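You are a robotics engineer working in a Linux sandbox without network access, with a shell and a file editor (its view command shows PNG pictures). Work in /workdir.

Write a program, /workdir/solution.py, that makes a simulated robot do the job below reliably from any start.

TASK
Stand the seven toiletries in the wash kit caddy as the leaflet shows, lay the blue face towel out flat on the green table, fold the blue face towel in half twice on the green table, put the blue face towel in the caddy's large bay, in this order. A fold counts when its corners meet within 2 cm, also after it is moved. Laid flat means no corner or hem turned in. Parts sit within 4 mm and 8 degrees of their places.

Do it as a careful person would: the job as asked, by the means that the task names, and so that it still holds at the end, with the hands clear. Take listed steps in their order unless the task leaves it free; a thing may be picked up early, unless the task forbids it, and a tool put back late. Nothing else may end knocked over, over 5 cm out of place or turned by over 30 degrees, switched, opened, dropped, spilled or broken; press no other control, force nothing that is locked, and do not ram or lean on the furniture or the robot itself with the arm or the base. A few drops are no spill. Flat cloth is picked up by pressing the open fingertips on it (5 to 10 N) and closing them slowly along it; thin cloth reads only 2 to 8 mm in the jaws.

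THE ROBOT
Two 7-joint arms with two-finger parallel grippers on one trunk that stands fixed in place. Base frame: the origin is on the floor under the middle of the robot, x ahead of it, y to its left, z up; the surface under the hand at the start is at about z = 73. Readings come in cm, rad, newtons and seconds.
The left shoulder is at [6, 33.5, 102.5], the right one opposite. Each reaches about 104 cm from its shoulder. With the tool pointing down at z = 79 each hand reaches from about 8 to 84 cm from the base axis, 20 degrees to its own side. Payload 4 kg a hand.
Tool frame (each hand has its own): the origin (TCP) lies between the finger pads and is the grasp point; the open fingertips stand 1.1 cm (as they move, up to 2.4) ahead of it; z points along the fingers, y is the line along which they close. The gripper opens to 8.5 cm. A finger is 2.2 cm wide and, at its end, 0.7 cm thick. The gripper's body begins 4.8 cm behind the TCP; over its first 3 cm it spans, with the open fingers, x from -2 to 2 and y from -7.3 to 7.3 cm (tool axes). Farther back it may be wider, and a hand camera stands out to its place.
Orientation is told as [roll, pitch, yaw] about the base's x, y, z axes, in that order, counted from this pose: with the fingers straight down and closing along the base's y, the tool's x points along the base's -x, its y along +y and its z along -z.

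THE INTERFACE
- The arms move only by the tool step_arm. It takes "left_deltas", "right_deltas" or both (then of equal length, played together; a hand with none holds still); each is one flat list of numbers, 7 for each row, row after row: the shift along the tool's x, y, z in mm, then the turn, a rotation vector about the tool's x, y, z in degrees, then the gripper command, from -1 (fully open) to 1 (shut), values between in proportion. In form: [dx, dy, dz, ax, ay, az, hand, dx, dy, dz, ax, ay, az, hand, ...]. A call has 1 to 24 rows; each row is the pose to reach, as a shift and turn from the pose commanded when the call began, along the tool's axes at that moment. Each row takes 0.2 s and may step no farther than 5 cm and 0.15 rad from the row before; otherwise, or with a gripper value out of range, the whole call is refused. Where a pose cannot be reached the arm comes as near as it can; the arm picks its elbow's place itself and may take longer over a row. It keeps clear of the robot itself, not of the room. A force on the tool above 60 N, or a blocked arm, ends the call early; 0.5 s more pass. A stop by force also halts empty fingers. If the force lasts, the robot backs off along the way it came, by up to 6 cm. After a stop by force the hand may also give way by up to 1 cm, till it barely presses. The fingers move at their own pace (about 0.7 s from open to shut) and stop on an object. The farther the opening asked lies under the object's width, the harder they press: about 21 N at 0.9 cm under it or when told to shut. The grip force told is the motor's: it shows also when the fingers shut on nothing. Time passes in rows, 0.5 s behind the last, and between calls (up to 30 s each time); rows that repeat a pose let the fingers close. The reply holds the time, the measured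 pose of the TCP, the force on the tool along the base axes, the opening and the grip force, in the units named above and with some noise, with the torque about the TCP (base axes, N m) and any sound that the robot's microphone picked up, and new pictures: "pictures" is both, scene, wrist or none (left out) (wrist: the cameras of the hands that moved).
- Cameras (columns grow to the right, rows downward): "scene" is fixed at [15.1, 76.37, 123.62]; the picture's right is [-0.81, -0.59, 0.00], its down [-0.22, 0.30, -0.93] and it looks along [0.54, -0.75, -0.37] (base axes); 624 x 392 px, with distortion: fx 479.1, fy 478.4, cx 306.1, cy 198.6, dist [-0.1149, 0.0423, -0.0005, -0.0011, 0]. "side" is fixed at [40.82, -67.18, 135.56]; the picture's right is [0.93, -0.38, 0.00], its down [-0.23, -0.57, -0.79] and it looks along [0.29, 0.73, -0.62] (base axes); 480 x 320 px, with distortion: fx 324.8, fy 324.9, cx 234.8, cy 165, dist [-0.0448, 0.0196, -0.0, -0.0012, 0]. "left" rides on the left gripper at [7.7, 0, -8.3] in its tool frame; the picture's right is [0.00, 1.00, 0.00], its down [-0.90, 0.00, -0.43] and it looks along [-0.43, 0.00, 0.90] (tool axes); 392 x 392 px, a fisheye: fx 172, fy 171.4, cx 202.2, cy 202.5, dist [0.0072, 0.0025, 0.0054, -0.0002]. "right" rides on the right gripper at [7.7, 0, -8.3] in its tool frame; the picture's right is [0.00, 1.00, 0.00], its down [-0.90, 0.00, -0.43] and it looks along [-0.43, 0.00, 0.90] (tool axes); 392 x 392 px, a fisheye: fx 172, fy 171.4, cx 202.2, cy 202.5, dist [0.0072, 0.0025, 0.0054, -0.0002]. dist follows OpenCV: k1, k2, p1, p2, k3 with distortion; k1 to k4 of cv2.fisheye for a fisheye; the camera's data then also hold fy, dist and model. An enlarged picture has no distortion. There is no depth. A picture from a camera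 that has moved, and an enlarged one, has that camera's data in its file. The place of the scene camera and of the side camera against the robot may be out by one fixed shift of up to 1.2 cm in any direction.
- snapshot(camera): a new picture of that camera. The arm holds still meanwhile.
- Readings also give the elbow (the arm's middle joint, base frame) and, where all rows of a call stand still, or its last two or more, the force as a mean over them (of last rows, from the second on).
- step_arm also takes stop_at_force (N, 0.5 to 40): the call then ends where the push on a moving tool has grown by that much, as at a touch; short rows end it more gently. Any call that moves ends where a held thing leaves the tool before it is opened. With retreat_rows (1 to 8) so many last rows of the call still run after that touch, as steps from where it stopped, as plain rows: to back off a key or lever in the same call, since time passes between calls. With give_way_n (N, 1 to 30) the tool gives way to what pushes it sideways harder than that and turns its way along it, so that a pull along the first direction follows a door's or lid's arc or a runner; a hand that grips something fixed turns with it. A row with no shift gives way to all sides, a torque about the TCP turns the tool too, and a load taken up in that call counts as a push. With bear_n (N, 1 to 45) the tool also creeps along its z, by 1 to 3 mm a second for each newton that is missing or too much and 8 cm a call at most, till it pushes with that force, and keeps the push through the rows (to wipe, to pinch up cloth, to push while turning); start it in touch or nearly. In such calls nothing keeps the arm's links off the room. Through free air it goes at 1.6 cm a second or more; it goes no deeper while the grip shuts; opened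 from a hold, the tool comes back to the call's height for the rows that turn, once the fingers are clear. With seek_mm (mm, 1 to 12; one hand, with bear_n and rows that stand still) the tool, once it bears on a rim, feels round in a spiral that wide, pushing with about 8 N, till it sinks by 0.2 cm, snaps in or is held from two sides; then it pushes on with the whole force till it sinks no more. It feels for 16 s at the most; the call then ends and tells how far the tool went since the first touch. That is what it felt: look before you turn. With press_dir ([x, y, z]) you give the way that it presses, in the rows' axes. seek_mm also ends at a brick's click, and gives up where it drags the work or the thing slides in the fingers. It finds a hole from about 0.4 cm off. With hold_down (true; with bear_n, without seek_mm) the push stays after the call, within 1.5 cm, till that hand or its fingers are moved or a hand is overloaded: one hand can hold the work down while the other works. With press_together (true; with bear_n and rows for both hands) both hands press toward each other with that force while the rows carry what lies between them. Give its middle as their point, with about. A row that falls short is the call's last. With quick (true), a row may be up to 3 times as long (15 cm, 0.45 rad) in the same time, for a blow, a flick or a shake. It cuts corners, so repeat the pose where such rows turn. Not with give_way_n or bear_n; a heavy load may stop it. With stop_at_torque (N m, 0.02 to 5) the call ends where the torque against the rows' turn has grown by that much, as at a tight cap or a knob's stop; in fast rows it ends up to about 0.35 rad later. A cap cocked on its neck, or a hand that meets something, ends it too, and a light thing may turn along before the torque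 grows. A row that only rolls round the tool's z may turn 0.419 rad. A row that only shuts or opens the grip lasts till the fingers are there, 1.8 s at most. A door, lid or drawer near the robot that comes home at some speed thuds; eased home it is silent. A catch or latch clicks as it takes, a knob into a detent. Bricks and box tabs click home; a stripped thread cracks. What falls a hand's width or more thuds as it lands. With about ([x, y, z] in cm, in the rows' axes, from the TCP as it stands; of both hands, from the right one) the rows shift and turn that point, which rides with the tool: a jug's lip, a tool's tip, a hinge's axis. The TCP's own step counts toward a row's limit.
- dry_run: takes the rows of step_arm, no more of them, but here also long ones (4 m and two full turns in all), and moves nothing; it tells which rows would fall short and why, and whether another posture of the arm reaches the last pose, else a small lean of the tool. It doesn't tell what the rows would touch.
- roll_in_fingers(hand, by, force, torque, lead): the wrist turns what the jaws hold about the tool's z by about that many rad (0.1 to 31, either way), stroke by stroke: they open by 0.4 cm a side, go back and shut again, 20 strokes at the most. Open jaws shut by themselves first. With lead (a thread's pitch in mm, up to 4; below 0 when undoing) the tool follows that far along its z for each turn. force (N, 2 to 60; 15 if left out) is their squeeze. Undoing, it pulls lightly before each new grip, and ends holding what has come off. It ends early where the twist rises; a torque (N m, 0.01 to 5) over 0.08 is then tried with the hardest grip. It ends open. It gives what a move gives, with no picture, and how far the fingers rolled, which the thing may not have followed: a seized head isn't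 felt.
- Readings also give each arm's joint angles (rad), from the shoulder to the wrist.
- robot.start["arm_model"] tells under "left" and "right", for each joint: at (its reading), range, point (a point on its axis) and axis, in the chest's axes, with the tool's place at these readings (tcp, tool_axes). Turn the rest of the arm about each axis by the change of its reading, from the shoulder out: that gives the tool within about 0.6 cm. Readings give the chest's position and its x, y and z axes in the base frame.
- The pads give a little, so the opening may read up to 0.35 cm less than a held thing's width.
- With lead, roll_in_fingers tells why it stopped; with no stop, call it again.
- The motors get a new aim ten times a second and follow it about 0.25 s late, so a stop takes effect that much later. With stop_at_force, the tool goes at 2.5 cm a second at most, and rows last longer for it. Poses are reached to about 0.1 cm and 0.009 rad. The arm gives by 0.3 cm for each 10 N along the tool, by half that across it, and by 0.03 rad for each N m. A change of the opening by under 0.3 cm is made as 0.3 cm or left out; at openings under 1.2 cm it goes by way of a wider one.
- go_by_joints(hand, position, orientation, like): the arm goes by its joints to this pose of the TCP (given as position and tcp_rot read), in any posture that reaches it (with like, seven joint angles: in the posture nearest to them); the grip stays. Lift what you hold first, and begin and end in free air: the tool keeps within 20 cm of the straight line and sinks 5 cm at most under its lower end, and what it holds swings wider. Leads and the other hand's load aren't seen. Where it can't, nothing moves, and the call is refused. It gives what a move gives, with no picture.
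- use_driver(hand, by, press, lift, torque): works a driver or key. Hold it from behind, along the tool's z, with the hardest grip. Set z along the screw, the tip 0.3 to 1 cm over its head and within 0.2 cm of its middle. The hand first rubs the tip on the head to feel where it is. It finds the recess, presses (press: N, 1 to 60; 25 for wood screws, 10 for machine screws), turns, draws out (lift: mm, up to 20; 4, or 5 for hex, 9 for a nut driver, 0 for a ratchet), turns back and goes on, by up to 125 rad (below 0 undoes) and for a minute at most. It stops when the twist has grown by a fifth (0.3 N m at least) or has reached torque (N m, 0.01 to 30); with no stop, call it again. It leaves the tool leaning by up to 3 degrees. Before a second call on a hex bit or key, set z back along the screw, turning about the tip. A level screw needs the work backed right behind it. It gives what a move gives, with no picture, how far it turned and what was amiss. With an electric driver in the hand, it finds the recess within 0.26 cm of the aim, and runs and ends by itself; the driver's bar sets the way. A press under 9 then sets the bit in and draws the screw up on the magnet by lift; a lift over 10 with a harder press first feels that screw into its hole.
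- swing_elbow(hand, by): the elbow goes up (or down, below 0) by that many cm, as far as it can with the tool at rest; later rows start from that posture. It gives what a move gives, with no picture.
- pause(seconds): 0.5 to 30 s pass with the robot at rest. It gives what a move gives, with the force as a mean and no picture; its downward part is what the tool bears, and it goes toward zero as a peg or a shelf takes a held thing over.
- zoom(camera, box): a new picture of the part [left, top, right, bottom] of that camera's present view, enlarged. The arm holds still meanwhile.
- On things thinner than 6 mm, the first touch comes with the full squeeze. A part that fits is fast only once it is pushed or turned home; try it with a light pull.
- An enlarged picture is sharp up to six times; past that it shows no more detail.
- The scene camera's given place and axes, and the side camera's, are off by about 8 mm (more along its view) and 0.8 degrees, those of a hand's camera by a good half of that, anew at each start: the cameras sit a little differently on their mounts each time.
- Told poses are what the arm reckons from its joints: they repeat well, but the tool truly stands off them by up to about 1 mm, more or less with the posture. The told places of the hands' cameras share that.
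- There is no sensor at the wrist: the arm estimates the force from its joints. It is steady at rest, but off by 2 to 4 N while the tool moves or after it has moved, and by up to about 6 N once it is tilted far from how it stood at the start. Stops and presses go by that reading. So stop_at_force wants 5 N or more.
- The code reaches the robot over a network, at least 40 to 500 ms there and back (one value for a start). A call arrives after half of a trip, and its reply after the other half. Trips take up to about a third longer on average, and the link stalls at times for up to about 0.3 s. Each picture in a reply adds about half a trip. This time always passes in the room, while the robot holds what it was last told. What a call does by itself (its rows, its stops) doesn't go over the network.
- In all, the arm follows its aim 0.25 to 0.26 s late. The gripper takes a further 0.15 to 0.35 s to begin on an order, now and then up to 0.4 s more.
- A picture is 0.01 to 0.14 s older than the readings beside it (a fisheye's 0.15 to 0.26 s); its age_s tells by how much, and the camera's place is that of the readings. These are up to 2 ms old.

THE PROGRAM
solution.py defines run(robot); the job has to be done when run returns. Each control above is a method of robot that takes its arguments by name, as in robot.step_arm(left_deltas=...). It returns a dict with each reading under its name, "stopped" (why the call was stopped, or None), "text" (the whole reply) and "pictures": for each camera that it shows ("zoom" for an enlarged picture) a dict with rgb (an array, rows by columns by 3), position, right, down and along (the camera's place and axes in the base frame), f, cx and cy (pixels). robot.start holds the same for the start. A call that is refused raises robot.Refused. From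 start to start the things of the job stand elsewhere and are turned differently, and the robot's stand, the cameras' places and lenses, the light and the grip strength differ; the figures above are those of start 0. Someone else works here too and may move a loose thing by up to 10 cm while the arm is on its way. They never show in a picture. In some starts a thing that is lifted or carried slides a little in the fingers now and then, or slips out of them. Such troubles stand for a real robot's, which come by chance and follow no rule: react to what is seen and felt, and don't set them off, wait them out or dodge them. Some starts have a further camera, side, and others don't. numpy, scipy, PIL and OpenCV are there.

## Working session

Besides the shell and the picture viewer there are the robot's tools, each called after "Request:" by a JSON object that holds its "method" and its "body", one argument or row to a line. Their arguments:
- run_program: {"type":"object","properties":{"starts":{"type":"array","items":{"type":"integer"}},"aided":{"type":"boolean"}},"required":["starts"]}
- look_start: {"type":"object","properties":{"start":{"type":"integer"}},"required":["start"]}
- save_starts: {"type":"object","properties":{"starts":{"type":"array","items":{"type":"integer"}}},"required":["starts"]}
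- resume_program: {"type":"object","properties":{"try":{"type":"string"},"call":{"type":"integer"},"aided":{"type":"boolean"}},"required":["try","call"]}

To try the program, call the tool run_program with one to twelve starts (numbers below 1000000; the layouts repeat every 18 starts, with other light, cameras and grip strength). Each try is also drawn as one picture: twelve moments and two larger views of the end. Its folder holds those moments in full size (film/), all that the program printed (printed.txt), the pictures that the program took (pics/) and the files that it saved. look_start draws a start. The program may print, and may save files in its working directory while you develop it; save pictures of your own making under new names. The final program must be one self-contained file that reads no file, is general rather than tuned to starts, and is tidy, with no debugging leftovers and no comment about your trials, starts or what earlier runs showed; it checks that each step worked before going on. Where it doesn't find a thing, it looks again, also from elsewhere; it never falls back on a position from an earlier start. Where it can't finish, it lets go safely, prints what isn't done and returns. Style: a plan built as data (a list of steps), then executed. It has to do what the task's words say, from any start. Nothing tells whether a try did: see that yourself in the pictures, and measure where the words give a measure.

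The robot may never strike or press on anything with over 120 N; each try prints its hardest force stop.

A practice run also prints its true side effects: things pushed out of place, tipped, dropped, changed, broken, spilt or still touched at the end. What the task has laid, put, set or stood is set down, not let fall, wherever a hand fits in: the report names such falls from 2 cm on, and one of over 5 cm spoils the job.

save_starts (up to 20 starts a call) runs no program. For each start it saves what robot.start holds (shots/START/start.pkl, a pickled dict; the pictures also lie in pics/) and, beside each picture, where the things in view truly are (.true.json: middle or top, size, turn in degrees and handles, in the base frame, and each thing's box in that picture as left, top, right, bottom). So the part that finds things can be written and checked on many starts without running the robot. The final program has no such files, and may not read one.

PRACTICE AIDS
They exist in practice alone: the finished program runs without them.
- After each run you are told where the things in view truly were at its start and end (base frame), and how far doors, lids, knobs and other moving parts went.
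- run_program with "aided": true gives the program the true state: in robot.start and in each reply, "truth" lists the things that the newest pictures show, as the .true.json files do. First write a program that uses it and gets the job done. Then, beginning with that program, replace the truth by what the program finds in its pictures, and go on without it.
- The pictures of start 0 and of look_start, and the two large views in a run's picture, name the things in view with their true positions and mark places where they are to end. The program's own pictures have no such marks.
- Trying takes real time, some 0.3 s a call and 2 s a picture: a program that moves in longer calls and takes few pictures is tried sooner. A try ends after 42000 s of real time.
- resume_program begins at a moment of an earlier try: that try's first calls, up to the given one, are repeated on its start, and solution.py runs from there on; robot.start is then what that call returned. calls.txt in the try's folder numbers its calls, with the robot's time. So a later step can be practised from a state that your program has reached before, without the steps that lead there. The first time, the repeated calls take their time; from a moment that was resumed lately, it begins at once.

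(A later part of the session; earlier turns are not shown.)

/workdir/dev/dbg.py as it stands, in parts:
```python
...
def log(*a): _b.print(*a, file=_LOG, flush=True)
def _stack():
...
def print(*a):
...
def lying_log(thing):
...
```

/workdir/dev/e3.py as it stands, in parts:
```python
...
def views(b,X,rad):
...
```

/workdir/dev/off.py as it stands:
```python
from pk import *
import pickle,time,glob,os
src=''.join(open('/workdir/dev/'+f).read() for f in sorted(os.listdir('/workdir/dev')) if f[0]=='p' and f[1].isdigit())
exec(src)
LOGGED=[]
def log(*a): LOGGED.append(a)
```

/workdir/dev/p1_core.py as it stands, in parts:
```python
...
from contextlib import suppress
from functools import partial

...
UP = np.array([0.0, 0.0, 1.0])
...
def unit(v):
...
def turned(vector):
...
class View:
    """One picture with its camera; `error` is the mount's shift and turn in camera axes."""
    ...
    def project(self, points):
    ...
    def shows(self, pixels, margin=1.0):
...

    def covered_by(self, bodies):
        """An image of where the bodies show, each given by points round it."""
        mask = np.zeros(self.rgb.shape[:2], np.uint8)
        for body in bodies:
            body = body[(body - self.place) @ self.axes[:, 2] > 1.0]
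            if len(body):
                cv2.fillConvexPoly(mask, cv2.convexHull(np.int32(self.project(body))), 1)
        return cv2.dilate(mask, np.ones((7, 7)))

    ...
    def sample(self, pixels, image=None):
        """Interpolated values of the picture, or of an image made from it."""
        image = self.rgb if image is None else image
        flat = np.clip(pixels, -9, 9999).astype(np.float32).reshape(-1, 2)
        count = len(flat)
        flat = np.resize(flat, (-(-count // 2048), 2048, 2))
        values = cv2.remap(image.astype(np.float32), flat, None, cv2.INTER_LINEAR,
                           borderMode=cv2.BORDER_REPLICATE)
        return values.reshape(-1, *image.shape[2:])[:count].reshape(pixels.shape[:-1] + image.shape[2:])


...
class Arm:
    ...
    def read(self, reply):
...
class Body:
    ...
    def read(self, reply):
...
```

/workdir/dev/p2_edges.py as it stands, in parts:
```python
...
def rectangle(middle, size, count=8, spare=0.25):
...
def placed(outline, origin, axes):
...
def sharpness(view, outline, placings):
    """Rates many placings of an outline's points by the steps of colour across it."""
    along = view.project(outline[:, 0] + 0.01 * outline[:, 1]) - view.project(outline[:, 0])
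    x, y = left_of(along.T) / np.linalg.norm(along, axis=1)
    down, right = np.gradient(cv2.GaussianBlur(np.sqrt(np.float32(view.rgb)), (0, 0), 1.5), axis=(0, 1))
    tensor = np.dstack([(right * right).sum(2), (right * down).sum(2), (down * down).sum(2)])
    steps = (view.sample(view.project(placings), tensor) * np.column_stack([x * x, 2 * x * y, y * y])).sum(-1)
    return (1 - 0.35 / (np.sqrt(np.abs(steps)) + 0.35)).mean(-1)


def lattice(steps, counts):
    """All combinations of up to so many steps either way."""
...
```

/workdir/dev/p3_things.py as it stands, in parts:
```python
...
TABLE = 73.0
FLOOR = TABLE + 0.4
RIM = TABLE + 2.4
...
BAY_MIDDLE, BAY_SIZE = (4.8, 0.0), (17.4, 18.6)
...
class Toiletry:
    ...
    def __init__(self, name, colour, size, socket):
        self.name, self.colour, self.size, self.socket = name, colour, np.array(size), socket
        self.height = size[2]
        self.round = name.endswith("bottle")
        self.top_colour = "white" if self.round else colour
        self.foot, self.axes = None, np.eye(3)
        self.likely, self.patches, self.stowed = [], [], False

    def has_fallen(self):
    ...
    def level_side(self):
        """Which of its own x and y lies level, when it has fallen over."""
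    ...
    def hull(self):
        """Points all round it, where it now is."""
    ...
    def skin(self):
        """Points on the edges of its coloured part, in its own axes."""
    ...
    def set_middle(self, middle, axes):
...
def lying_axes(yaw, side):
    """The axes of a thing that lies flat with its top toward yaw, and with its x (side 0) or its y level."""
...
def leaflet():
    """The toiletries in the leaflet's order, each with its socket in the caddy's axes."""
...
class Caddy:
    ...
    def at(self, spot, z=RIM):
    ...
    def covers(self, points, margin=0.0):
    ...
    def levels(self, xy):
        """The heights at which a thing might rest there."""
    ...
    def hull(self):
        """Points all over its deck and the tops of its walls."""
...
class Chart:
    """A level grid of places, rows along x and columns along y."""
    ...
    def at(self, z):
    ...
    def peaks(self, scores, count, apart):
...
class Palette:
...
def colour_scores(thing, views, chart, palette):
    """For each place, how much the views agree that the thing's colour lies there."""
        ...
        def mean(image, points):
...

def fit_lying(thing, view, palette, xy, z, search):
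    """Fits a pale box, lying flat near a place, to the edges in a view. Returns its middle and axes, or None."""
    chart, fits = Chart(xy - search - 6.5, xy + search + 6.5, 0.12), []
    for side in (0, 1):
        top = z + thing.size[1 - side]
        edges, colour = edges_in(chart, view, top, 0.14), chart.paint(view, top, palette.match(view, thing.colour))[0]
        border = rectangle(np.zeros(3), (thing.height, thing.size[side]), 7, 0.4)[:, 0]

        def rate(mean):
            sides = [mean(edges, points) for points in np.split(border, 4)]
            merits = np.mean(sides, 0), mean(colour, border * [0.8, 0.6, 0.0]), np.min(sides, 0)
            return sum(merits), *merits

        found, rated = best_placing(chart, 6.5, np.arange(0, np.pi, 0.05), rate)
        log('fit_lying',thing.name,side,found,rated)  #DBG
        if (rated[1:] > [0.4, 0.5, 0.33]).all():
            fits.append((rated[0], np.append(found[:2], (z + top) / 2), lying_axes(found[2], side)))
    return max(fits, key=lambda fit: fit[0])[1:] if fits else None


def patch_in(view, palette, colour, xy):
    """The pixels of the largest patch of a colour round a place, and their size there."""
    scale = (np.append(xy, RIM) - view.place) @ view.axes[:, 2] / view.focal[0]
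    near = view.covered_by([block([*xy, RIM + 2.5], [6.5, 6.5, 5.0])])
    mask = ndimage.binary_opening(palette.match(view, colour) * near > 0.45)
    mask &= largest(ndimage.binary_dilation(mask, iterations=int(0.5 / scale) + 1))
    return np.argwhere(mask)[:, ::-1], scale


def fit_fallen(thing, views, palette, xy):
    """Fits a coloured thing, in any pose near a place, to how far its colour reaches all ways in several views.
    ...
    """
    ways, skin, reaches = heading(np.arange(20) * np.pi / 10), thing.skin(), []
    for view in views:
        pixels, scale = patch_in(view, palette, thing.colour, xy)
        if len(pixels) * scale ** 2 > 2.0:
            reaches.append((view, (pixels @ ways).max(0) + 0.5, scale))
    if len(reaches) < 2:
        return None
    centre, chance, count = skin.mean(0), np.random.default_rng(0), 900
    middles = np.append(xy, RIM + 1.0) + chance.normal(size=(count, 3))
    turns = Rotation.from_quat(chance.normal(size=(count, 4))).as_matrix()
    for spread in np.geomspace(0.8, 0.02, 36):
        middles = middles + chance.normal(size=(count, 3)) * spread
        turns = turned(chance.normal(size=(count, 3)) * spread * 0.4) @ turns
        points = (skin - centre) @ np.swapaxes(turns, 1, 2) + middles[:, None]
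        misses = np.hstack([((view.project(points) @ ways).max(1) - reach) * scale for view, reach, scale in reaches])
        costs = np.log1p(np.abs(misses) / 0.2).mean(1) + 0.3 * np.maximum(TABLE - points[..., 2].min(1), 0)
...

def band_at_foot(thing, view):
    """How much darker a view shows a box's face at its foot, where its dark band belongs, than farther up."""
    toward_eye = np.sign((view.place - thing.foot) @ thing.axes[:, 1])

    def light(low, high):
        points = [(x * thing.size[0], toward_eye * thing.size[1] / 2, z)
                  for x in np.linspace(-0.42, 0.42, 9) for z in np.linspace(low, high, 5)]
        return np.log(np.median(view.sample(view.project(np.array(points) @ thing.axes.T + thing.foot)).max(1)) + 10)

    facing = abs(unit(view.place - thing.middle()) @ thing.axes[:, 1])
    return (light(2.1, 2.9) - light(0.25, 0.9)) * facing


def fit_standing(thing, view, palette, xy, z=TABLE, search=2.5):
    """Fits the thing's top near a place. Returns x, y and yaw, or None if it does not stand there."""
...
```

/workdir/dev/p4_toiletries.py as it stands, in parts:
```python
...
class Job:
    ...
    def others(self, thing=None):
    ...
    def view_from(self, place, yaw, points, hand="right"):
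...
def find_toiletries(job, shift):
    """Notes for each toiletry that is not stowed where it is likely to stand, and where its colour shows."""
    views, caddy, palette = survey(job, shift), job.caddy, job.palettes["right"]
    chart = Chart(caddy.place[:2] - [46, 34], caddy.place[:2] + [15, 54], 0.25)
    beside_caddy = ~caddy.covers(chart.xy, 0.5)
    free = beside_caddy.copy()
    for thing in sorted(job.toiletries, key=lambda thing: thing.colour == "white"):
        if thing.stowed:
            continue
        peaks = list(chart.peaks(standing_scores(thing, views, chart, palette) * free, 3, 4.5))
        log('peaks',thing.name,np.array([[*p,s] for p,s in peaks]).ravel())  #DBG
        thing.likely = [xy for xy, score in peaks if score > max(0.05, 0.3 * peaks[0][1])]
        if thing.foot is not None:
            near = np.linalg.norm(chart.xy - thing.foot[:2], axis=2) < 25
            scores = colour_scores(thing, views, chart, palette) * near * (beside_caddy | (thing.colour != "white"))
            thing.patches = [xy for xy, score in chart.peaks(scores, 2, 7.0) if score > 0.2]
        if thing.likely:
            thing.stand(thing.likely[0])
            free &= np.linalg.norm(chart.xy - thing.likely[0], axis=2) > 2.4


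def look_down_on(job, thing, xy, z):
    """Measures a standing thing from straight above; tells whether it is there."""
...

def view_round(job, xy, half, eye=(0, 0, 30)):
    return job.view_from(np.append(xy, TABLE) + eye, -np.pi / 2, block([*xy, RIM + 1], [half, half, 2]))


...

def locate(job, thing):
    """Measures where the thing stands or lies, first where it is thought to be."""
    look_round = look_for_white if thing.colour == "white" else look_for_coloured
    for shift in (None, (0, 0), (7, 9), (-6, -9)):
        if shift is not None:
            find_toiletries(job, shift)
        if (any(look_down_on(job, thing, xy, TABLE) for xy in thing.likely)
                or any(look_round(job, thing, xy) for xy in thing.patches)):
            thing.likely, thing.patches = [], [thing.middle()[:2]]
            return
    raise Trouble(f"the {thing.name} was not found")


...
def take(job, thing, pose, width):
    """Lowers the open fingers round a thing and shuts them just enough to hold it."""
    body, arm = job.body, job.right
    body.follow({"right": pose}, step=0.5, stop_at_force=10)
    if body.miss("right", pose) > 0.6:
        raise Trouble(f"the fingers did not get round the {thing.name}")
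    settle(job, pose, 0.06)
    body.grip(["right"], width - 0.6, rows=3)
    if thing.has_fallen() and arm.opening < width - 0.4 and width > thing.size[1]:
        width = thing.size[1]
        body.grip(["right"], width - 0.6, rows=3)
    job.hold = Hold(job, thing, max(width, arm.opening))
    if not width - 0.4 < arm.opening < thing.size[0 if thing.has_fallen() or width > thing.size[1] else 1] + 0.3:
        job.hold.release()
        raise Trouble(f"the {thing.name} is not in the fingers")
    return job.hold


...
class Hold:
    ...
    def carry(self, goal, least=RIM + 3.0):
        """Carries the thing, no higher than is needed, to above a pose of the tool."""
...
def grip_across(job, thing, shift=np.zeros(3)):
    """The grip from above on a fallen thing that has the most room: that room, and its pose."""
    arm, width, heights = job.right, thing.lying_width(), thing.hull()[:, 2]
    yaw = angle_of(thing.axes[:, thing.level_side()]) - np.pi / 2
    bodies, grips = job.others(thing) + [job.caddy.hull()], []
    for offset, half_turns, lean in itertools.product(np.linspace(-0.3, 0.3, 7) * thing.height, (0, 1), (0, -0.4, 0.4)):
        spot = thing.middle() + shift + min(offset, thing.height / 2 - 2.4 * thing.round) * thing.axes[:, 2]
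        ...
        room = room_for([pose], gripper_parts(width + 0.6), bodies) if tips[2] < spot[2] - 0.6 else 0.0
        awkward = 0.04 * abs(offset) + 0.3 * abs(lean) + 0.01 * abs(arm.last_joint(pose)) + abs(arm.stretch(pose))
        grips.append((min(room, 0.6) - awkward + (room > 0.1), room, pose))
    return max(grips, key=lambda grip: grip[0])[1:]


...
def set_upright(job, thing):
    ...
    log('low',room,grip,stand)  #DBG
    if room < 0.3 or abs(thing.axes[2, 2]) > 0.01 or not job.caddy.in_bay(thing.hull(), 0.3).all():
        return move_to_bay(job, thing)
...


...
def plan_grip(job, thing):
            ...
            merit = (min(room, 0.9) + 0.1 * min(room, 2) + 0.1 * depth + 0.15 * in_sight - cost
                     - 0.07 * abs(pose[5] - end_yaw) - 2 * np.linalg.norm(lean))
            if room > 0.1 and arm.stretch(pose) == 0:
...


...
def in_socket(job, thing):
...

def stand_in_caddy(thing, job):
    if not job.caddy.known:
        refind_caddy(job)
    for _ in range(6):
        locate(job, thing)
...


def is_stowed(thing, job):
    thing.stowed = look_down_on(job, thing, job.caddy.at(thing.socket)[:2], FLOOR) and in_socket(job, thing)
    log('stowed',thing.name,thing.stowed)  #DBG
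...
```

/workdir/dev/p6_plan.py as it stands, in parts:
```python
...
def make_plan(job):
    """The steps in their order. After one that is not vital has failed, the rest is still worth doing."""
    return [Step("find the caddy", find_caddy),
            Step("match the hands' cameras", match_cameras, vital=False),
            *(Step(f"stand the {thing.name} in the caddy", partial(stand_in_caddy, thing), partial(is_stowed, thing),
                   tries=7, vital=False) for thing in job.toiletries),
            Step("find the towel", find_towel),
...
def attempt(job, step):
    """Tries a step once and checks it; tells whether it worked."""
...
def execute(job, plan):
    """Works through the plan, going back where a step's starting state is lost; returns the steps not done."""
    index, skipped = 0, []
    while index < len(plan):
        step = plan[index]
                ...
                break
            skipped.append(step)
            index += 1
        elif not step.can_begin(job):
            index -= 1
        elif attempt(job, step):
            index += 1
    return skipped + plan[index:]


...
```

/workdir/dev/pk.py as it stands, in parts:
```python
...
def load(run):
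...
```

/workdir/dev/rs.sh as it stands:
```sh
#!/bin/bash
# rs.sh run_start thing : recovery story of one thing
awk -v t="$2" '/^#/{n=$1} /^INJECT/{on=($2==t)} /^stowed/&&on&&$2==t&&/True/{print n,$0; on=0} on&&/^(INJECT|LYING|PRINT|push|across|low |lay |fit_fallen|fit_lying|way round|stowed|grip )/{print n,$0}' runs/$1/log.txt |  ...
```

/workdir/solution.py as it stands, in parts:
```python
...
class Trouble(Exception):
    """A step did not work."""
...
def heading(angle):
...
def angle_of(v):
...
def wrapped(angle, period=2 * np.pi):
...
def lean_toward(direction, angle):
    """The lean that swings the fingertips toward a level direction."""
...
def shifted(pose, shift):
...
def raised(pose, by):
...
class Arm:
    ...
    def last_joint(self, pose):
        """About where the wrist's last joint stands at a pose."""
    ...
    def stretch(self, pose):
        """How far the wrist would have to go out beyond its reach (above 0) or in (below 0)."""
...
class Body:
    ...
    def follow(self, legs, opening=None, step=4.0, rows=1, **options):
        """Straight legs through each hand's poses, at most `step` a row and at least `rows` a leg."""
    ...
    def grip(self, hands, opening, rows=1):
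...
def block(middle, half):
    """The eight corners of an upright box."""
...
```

```bash
cd /workdir && cp dev/p3_things.py dev/old_p3_v17.txt && cp dev/p4_toiletries.py dev/old_p4_v17.txt && python3 - <<'EOF'
import re
p='dev/p3_things.py'; s=open(p).read()
a=s.index('def fit_lying('); b=s.index('def patch_in(')
s=s[:a]+'''def search_pose(costs_of, middle, axes, spread, count):
    """A random search, from ever nearer tries, for the pose of least cost: that cost, its middle and its axes."""
    chance = np.random.default_rng(0)
    middles, turns = np.broadcast_to(middle, (count, 3)), np.broadcast_to(axes, (count, 3, 3))
    for step in np.geomspace(spread, 0.02, 36):
        middles = middles + chance.normal(size=(count, 3)) * step
        turns = turned(chance.normal(size=(count, 3)) * step * 0.4) @ turns
        costs = costs_of(middles, turns)
        fittest = np.argsort(costs)[:count // 5].repeat(5)
        middles, turns = middles[fittest], turns[fittest]
        turns[1::5] *= [1, -1, -1]
    return costs.min(), middles[0], turns[0]


def edge_merit(views, face, placings):
    """How clearly the views show all four sides of a rectangle, for many placings of it."""
    sides = np.sort([np.mean([sharpness(view, edge, points) for view in views], 0)
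                     for edge, points in zip(np.split(face, 4), np.split(placings, 4, 1))], 0)
    return np.tensordot([0.3, 0.3, 0.2, 0.2], sides, 1)


def fit_pale(thing, views, xy, z):
    """Fits a pale box that lies or leans near a place by the edges of its upper face; the first view is from above.

    Returns its middle and axes, or None.
    """
    rough, fits = [], []
    for side, yaw in itertools.product((0, 1), np.arange(0, np.pi, 0.06)):
        face = rectangle([0.0, 0.0, thing.size[1 - side] / 2], (thing.height, thing.size[side]), 8, 0.4)
        face = placed(face, np.zeros(3), lying_axes(0.0, side).T)
        middles = lattice((0.2, 0.2, 0.0), (35, 35, 0)) + [*xy, z + thing.size[1 - side] / 2]
        laid = placed(face, middles.mean(0), lying_axes(yaw, side))
        merits = edge_merit(views[:1], laid, (laid[:, 0] - middles.mean(0)) + middles[:, None])
        rough.append((merits.max(), face, middles[merits.argmax()], lying_axes(yaw, side)))
    for _, face, middle, axes in sorted(rough, key=lambda each: -each[0])[:8]:
        def costs_of(middles, turns):
            return -edge_merit(views, placed(face, middle, axes), face[:, 0] @ np.swapaxes(turns, 1, 2) + middles[:, None])

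        fits.append(search_pose(costs_of, middle, axes, 0.6, 400))
    cost, middle, axes = min(fits, key=lambda fit: fit[0])
    log('fit_pale',np.round([f[0] for f in fits],2),middle,axes[:,2])  #DBG
    return (middle, axes) if cost < -0.6 else None


'''+s[b:]
a=s.index('    centre, chance, count = skin.mean(0)'); b=s.index('def band_at_foot')
s=s[:a]+'''    centre = skin.mean(0)

    def costs_of(middles, turns):
        points = (skin - centre) @ np.swapaxes(turns, 1, 2) + middles[:, None]
        misses = np.hstack([((view.project(points) @ ways).max(1) - reach) * scale for view, reach, scale in reaches])
        return np.log1p(np.abs(misses) / 0.2).mean(1) + 0.3 * np.maximum(TABLE - points[..., 2].min(1), 0)

    any_turns = turned(np.random.default_rng(1).normal(size=(900, 3)) * 3)
    cost, middle, axes = search_pose(costs_of, np.append(xy, RIM + 1.0), any_turns, 1.0, 900)
    log('fit_fallen',thing.name,middle,axes[:,2],round(cost,3))  #DBG
    if thing.round:
        level = unit(np.cross(UP, axes[:, 2]))
        axes = np.column_stack([level, np.cross(axes[:, 2], level), axes[:, 2]])
    return (middle + axes[:, 2] * (thing.height / 2 - centre[2]), axes) if cost < 1.0 else None


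'''+s[b:]
open(p,'w').write(s)
EOF
cat > dev/t36.py <<'EOF'
from t24 import *
data=pickle.load(open('/workdir/dev/talc.pkl','rb'))
thing=leaflet()[5]
for run,gain,D in data:
    seen=set()
    for i,d in enumerate(D):
        T=d['truth']['talc box']; v=View(d['pic'],d['err']['right']); c=np.array(T['centre'])
        key=tuple(np.round(c))
        if T['tilt']<20 or key in seen or not v.shows(v.project(c),40): continue
        seen.add(key); t0=time.time()
        z=73 if c[2]<74.3 or run[-3:] in ('266','260') else 73.4 if T['tilt']==90 else 74.4
        vs=[v]
        for e in D[i+1:]:
            w=View(e['pic'],e['err']['right'])
            if tuple(np.round(e['truth']['talc box']['centre']))==key and w.shows(w.project(c),50) and min(np.linalg.norm(w.place-u.place) for u in vs)>5 and len(vs)<4: vs.append(w)
        f=fit_pale(thing,vs,c[:2]+[1,2],z); L=LOGGED[-1]
        print(run[-3:],d['n'],len(vs),round(time.time()-t0),L[1],'err',L[2]-c,'tilt',round(np.degrees(np.arccos(abs(L[3][2])))),T['tilt'])
EOF
cd dev && python3 t36.py
```

```text
Still running in the background as job /tmp/bash_jobs.1000/eb3b417b69f8 (pid 11606).
```

```bash
cd /workdir && cat /tmp/bash_jobs.1000/eb3b417b69f8/stdout; kill -- -$(cat /tmp/bash_jobs.1000/eb3b417b69f8/pid); python3 - <<'EOF'
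p='dev/p1_core.py'; s=open(p).read()
s=s.replace("from functools import partial","from functools import cached_property, partial")
s=s.replace('''    def covered_by(self, bodies):''','''    @cached_property
    def slopes(self):
        """For each pixel, the products of the colour's slopes: right with right, right with down, down with down."""
        down, right = np.gradient(cv2.GaussianBlur(np.sqrt(np.float32(self.rgb)), (0, 0), 1.5), axis=(0, 1))
        return np.dstack([(right * right).sum(2), (right * down).sum(2), (down * down).sum(2)])

    def covered_by(self, bodies):''')
s=s.replace("cv2.remap(image.astype(np.float32), flat,","cv2.remap(np.asarray(image, np.float32), flat,")
open(p,'w').write(s)
p='dev/p2_edges.py'; s=open(p).read()
s=s.replace('''    down, right = np.gradient(cv2.GaussianBlur(np.sqrt(np.float32(view.rgb)), (0, 0), 1.5), axis=(0, 1))
    tensor = np.dstack([(right * right).sum(2), (right * down).sum(2), (down * down).sum(2)])
''','').replace("view.project(placings), tensor)","view.project(placings), view.slopes)")
open(p,'w').write(s)
EOF
cd dev && timeout 500 python3 t36.py
```

```text
236 258 4 5 [-0.67 -0.68 -0.68 -0.68 -0.69 -0.68 -0.54 -0.68] err [ 0.73 -0.3   0.47] tilt 76 72
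240 482 4 5 [-0.6  -0.52 -0.59 -0.55 -0.59 -0.55 -0.56 -0.6 ] err [-2.54  0.66 -0.22] tilt 88 60
244 691 3 5 [-0.79 -0.79 -0.79 -0.79 -0.7  -0.79 -0.75 -0.74] err [ 0.08 -0.01 -0.13] tilt 79 107
245 718 2 4 [-0.77 -0.77 -0.77 -0.77 -0.77 -0.77 -0.8  -0.79] err [ 3.05 -3.87 -0.61] tilt 87 90
245 739 1 4 [-0.61 -0.62 -0.6  -0.61 -0.61 -0.78 -0.63 -0.64] err [ 2.86 -3.9  -2.26] tilt 78 180
260 352 2 4 [-0.81 -0.77 -0.76 -0.81 -0.76 -0.79 -0.78 -0.76] err [ 0.08 -0.04 -0.11] tilt 78 69
262 394 2 4 [-0.87 -0.87 -0.87 -0.87 -0.87 -0.87 -0.87 -0.87] err [-0.09 -0.   -0.07] tilt 89 90
262 417 3 5 [-0.87 -0.87 -0.87 -0.87 -0.87 -0.87 -0.87 -0.75] err [-0.08 -0.06 -0.05] tilt 89 90
262 436 4 5 [-0.68 -0.66 -0.68 -0.66 -0.67 -0.67 -0.57 -0.68] err [-0.06 -0.05 -0.08] tilt 88 90
263 396 2 4 [-0.87 -0.87 -0.87 -0.87 -0.87 -0.87 -0.87 -0.74] err [-0.05 -0.08  0.04] tilt 89 90
263 430 2 4 [-0.65 -0.73 -0.73 -0.83 -0.72 -0.83 -0.83 -0.73] err [ 4.09 -6.33 -0.07] tilt 60 90
266 435 1 4 [-0.86 -0.86 -0.86 -0.86 -0.86 -0.86 -0.86 -0.86] err [-0.04 -0.14  0.54] tilt 76 90
```

```bash
cd /workdir && dev/rs.sh 017_start264 shampoo 12 170 | tail -6; python3 - <<'EOF'
p='dev/p3_things.py'; s=open(p).read()
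old=s[s.index('        def costs_of(middles, turns):\n            return -edge_merit'):s.index('        fits.append(search_pose(')]
s=s.replace(old,'''        def costs_of(middles, turns):
            points = face[:, 0] @ np.swapaxes(turns, 1, 2) + middles[:, None]
            astray = np.maximum(np.linalg.norm(middles - middle - UP, axis=1) - 2.0, 0)
            return astray - edge_merit(views, placed(face, middle, axes), points)

''')
s=s.replace('''        self.likely, self.patches, self.stowed = [], [], False
''','''        self.likely, self.patches, self.blocked, self.stowed = [], [], [], False

    def blocked_at(self, yaw):
        """How often the fingers were stopped on their way round it at about this yaw."""
        return sum(abs(wrapped(yaw - tried)) < 0.8 for tried in self.blocked)
''')
open(p,'w').write(s)

p='dev/p4_toiletries.py'; s=open(p).read()
a=s.index('def view_round('); b=s.index('def locate(')
s=s[:a]+'''def views_round(job, xy, half):
    """Views of a place from above and from three sides."""
    return [job.view_from(np.append(xy, TABLE) + eye, -np.pi / 2, block([*xy, RIM + 1], [half, half, 2]))
            for eye in ((0, 0, 30), (0, -14, 26), (-14, 0, 26), (0, 9, 28))]


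def stands_near(job, thing, xy):
    at_home = np.linalg.norm(job.caddy.own(xy) - thing.socket) < 0.8
    return any(look_down_on(job, thing, xy, level) for level in sorted(job.caddy.levels(xy), reverse=not at_home))


def note_fallen(job, thing, views, middle, axes):
    """Notes a fitted pose: quite flat if it is nearly so, and with a box's dark band at its foot."""
    thing.set_middle(middle, axes)
    side, level = thing.level_side(), job.caddy.levels(middle[:2])[0]
    if abs(axes[2, 2]) < 0.15 and thing.hull()[:, 2].min() < level + 0.6:
        thing.set_middle(np.append(middle[:2], level + thing.size[1 - side] / 2), lying_axes(angle_of(axes[:, 2]), side))
    if not thing.round:
        merits = {}
        for _ in range(2):
            thing.set_middle(thing.middle(), thing.axes * [1, -1, -1])
            merits[sum(band_at_foot(thing, view) for view in views)] = thing.axes
        log('way round',np.array(list(merits)))  #DBG
        thing.set_middle(thing.middle(), merits[max(merits)])
    lying_log(thing)  #DBG
    return thing.has_fallen()


def look_for_coloured(job, thing, xy):
    """Searches round a place for a coloured thing in any pose; tells whether it is there."""
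    palette = job.palettes["right"]
    for _ in range(2):
        views, chart, before = views_round(job, xy, 9.5), Chart(xy - 13, xy + 13, 0.25), xy
        xy, score = next(chart.peaks(colour_scores(thing, views, chart, palette), 1, 1.0))
        log('colour peak',xy,score)  #DBG
        if score < 0.15 or np.linalg.norm(xy - before) < 4.5:
            break
    found = fit_fallen(thing, views, palette, xy) if score > 0.15 else None
    if found is None:
        return score > 0.06 and stands_near(job, thing, xy)
    middle, axes = found
    return abs(axes[2, 2]) > 0.8 and stands_near(job, thing, middle[:2]) or note_fallen(job, thing, views, middle, axes)


def look_for_white(job, thing, xy):
    """Searches round a place for a white box that stands, lies or leans; tells whether it is there."""
    caddy, palette, views = job.caddy, job.palettes["right"], views_round(job, xy, 11.0)
    for z in (FLOOR, RIM) if caddy.covers(xy, 5.0) else (TABLE,):
        found = fit_standing(thing, views[0], palette, xy, z, search=5.0)
        if found is not None and stands_near(job, thing, found[:2]):
            return True
    found = fit_pale(thing, views, xy, FLOOR)
    if found is not None:
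        views = views_round(job, found[0][:2], 7.0)
        found = fit_pale(thing, views, found[0][:2], FLOOR)
    return found is not None and note_fallen(job, thing, views, *found)


'''+s[b:]
s=s.replace('''            thing.patches = [xy for xy, score in chart.peaks(scores, 2, 7.0) if score > 0.2]
''','''            thing.patches = [xy for xy, score in chart.peaks(scores, 2, 7.0) if score > 0.2]
            if thing.colour == "white":
                thing.patches += [caddy.at(spot)[:2] for spot in (BAY_MIDDLE, (-9.0, -4.0), (-9.0, 4.0))]
''')
s=s.replace('''        raise Trouble(f"the fingers did not get round the {thing.name}")''','''        thing.blocked.append(pose[5])
        raise Trouble(f"the fingers did not get round the {thing.name}")''')
s=s.replace('''        awkward = 0.04 * abs(offset) + 0.3 * abs(lean) + 0.01 * abs(arm.last_joint(pose)) + abs(arm.stretch(pose))
''','''        awkward = (0.04 * abs(offset) + 0.3 * abs(lean) + 0.01 * abs(arm.last_joint(pose)) + abs(arm.stretch(pose))
                   + 0.3 * thing.blocked_at(pose[5]))
''')
s=s.replace('''                     - 0.07 * abs(pose[5] - end_yaw) - 2 * np.linalg.norm(lean))''','''                     - 0.07 * abs(pose[5] - end_yaw) - 2 * np.linalg.norm(lean) - 0.5 * thing.blocked_at(yaw))''')
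s=s.replace("    if room < 0.3 or abs(thing.axes[2, 2]) > 0.01","    if room < 0.05 or abs(thing.axes[2, 2]) > 0.01")
s=s.replace('''def stand_in_caddy(thing, job):
    if not job.caddy.known:''','''def stand_in_caddy(thing, job):
    if thing.stowed:
        return None
    if not job.caddy.known:''')
s=s.replace('''    thing.stowed = look_down_on(job, thing, job.caddy.at(thing.socket)[:2], FLOOR) and in_socket(job, thing)''','''    socket = job.caddy.at(thing.socket)[:2]
    thing.stowed = thing.stowed or look_down_on(job, thing, socket, FLOOR) and in_socket(job, thing)''')
open(p,'w').write(s)

p='dev/p6_plan.py'; s=open(p).read()
s=s.replace('''    """The steps in their order. After one that is not vital has failed, the rest is still worth doing."""
''','''    """The steps in their order. After one that is not vital has failed, the rest is still worth doing.

    The toiletries come up twice: one that was hemmed in gets its second chance once the others are stowed.
    """
''').replace("tries=7, vital=False) for thing in job.toiletries),","tries=5, vital=False) for thing in 2 * job.toiletries),")
s=s.replace('''    index, skipped = 0, []
''','''    index, skipped = 0, {}
''').replace("            skipped.append(step)\n","            skipped[step.name] = step\n").replace('''        elif attempt(job, step):
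            index += 1
    return skipped + plan[index:]''','''        elif attempt(job, step):
            skipped.pop(step.name, None)
            index += 1
    return [*skipped.values(), *plan[index:]]''')
open(p,'w').write(s)
EOF
cat > dev/e11.py <<'EOF'

_DROPS=None
_plan=make_plan
def make_plan(job): return [s._replace(tries=8) if 'talc' in s.name else s for s in _plan(job)[:16]]
def drop_now(hold):
    global _DROPS
    job=hold.job; body,arm=job.body,job.right
    if _DROPS is None:
        rng=np.random.default_rng(_K); _DROPS=[(w,rng.uniform(-1,1,3)) for w in rng.choice(['front','home','deck'],2,p=[.3,.3,.4])]
    if 'talc' not in hold.thing.name or not _DROPS or 'carry<insert' not in _stack(): return
    where,r=_DROPS.pop(); log('INJECT',hold.thing.name,where)
    own=job.caddy.own(hold.taken_at[:2])
    spot={'front':(-17.5+r[0],7*r[1]),'home':own+.15*(np.array(hold.thing.socket)-own)}.get(where)
    if spot is not None:
        if any(np.linalg.norm(o[:,:2]-job.caddy.at(spot)[:2],axis=1).min()<4 for o in job.others(hold.thing)): spot=own
        hold.carry(np.r_[job.caddy.at(spot)[:2],arm.pose[2:]]); body.follow({'right':raised(arm.pose,-1.5)})
    else: body.follow({'right':shifted(arm.pose,[1.5*r[0],1.5*r[1],0])})
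    body.follow({'right':shifted(arm.pose,[0,0,0,*lean_toward(heading(r[2]*np.pi),0.45 if spot is not None else 0.15)])})
    body.grip(['right'],hold.width+1.5,3); body.follow({'right':raised(arm.pose,6.0)}); body.grip(['right'],hold.width-.6,3)
EOF
dev/mk.sh dev/p[1-6]_*.py dev/e11.py dev/dbg.py; python3 dev/lint.py solution.py | head -20
```

```text
#104 lay ((0.20825784839037473), ([72.19, -19.03, 76.01, 0. , -0. , -1.94]))
#122 fit_fallen shampoo bottle [72.02 -19.78 74.68] [-0.39 -0.92 0.11] 0.476
#122 LYING shampoo bottle err [0.05 0.05 0. ] at [71.6 -20.7 74.8] yaw -113 {'yaw': -21.0, 'tilt': 91}
#122 low 0.28343468227239577 [70.72 -22.86 76.1 0.88 -0.37 -1.97] [71.49 -21.02 80.2 0.56 -0.24 -5.11]
#122 across 1.5232106309109676 [71.65 -20.65 76.06 0. 0. -1.97]
#126 lay ((0.2814333267505999), ([71.6 , -20.69, 76.13, -0.01, -0. , -1.94]))
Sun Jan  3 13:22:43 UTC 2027
undefined self in top
```

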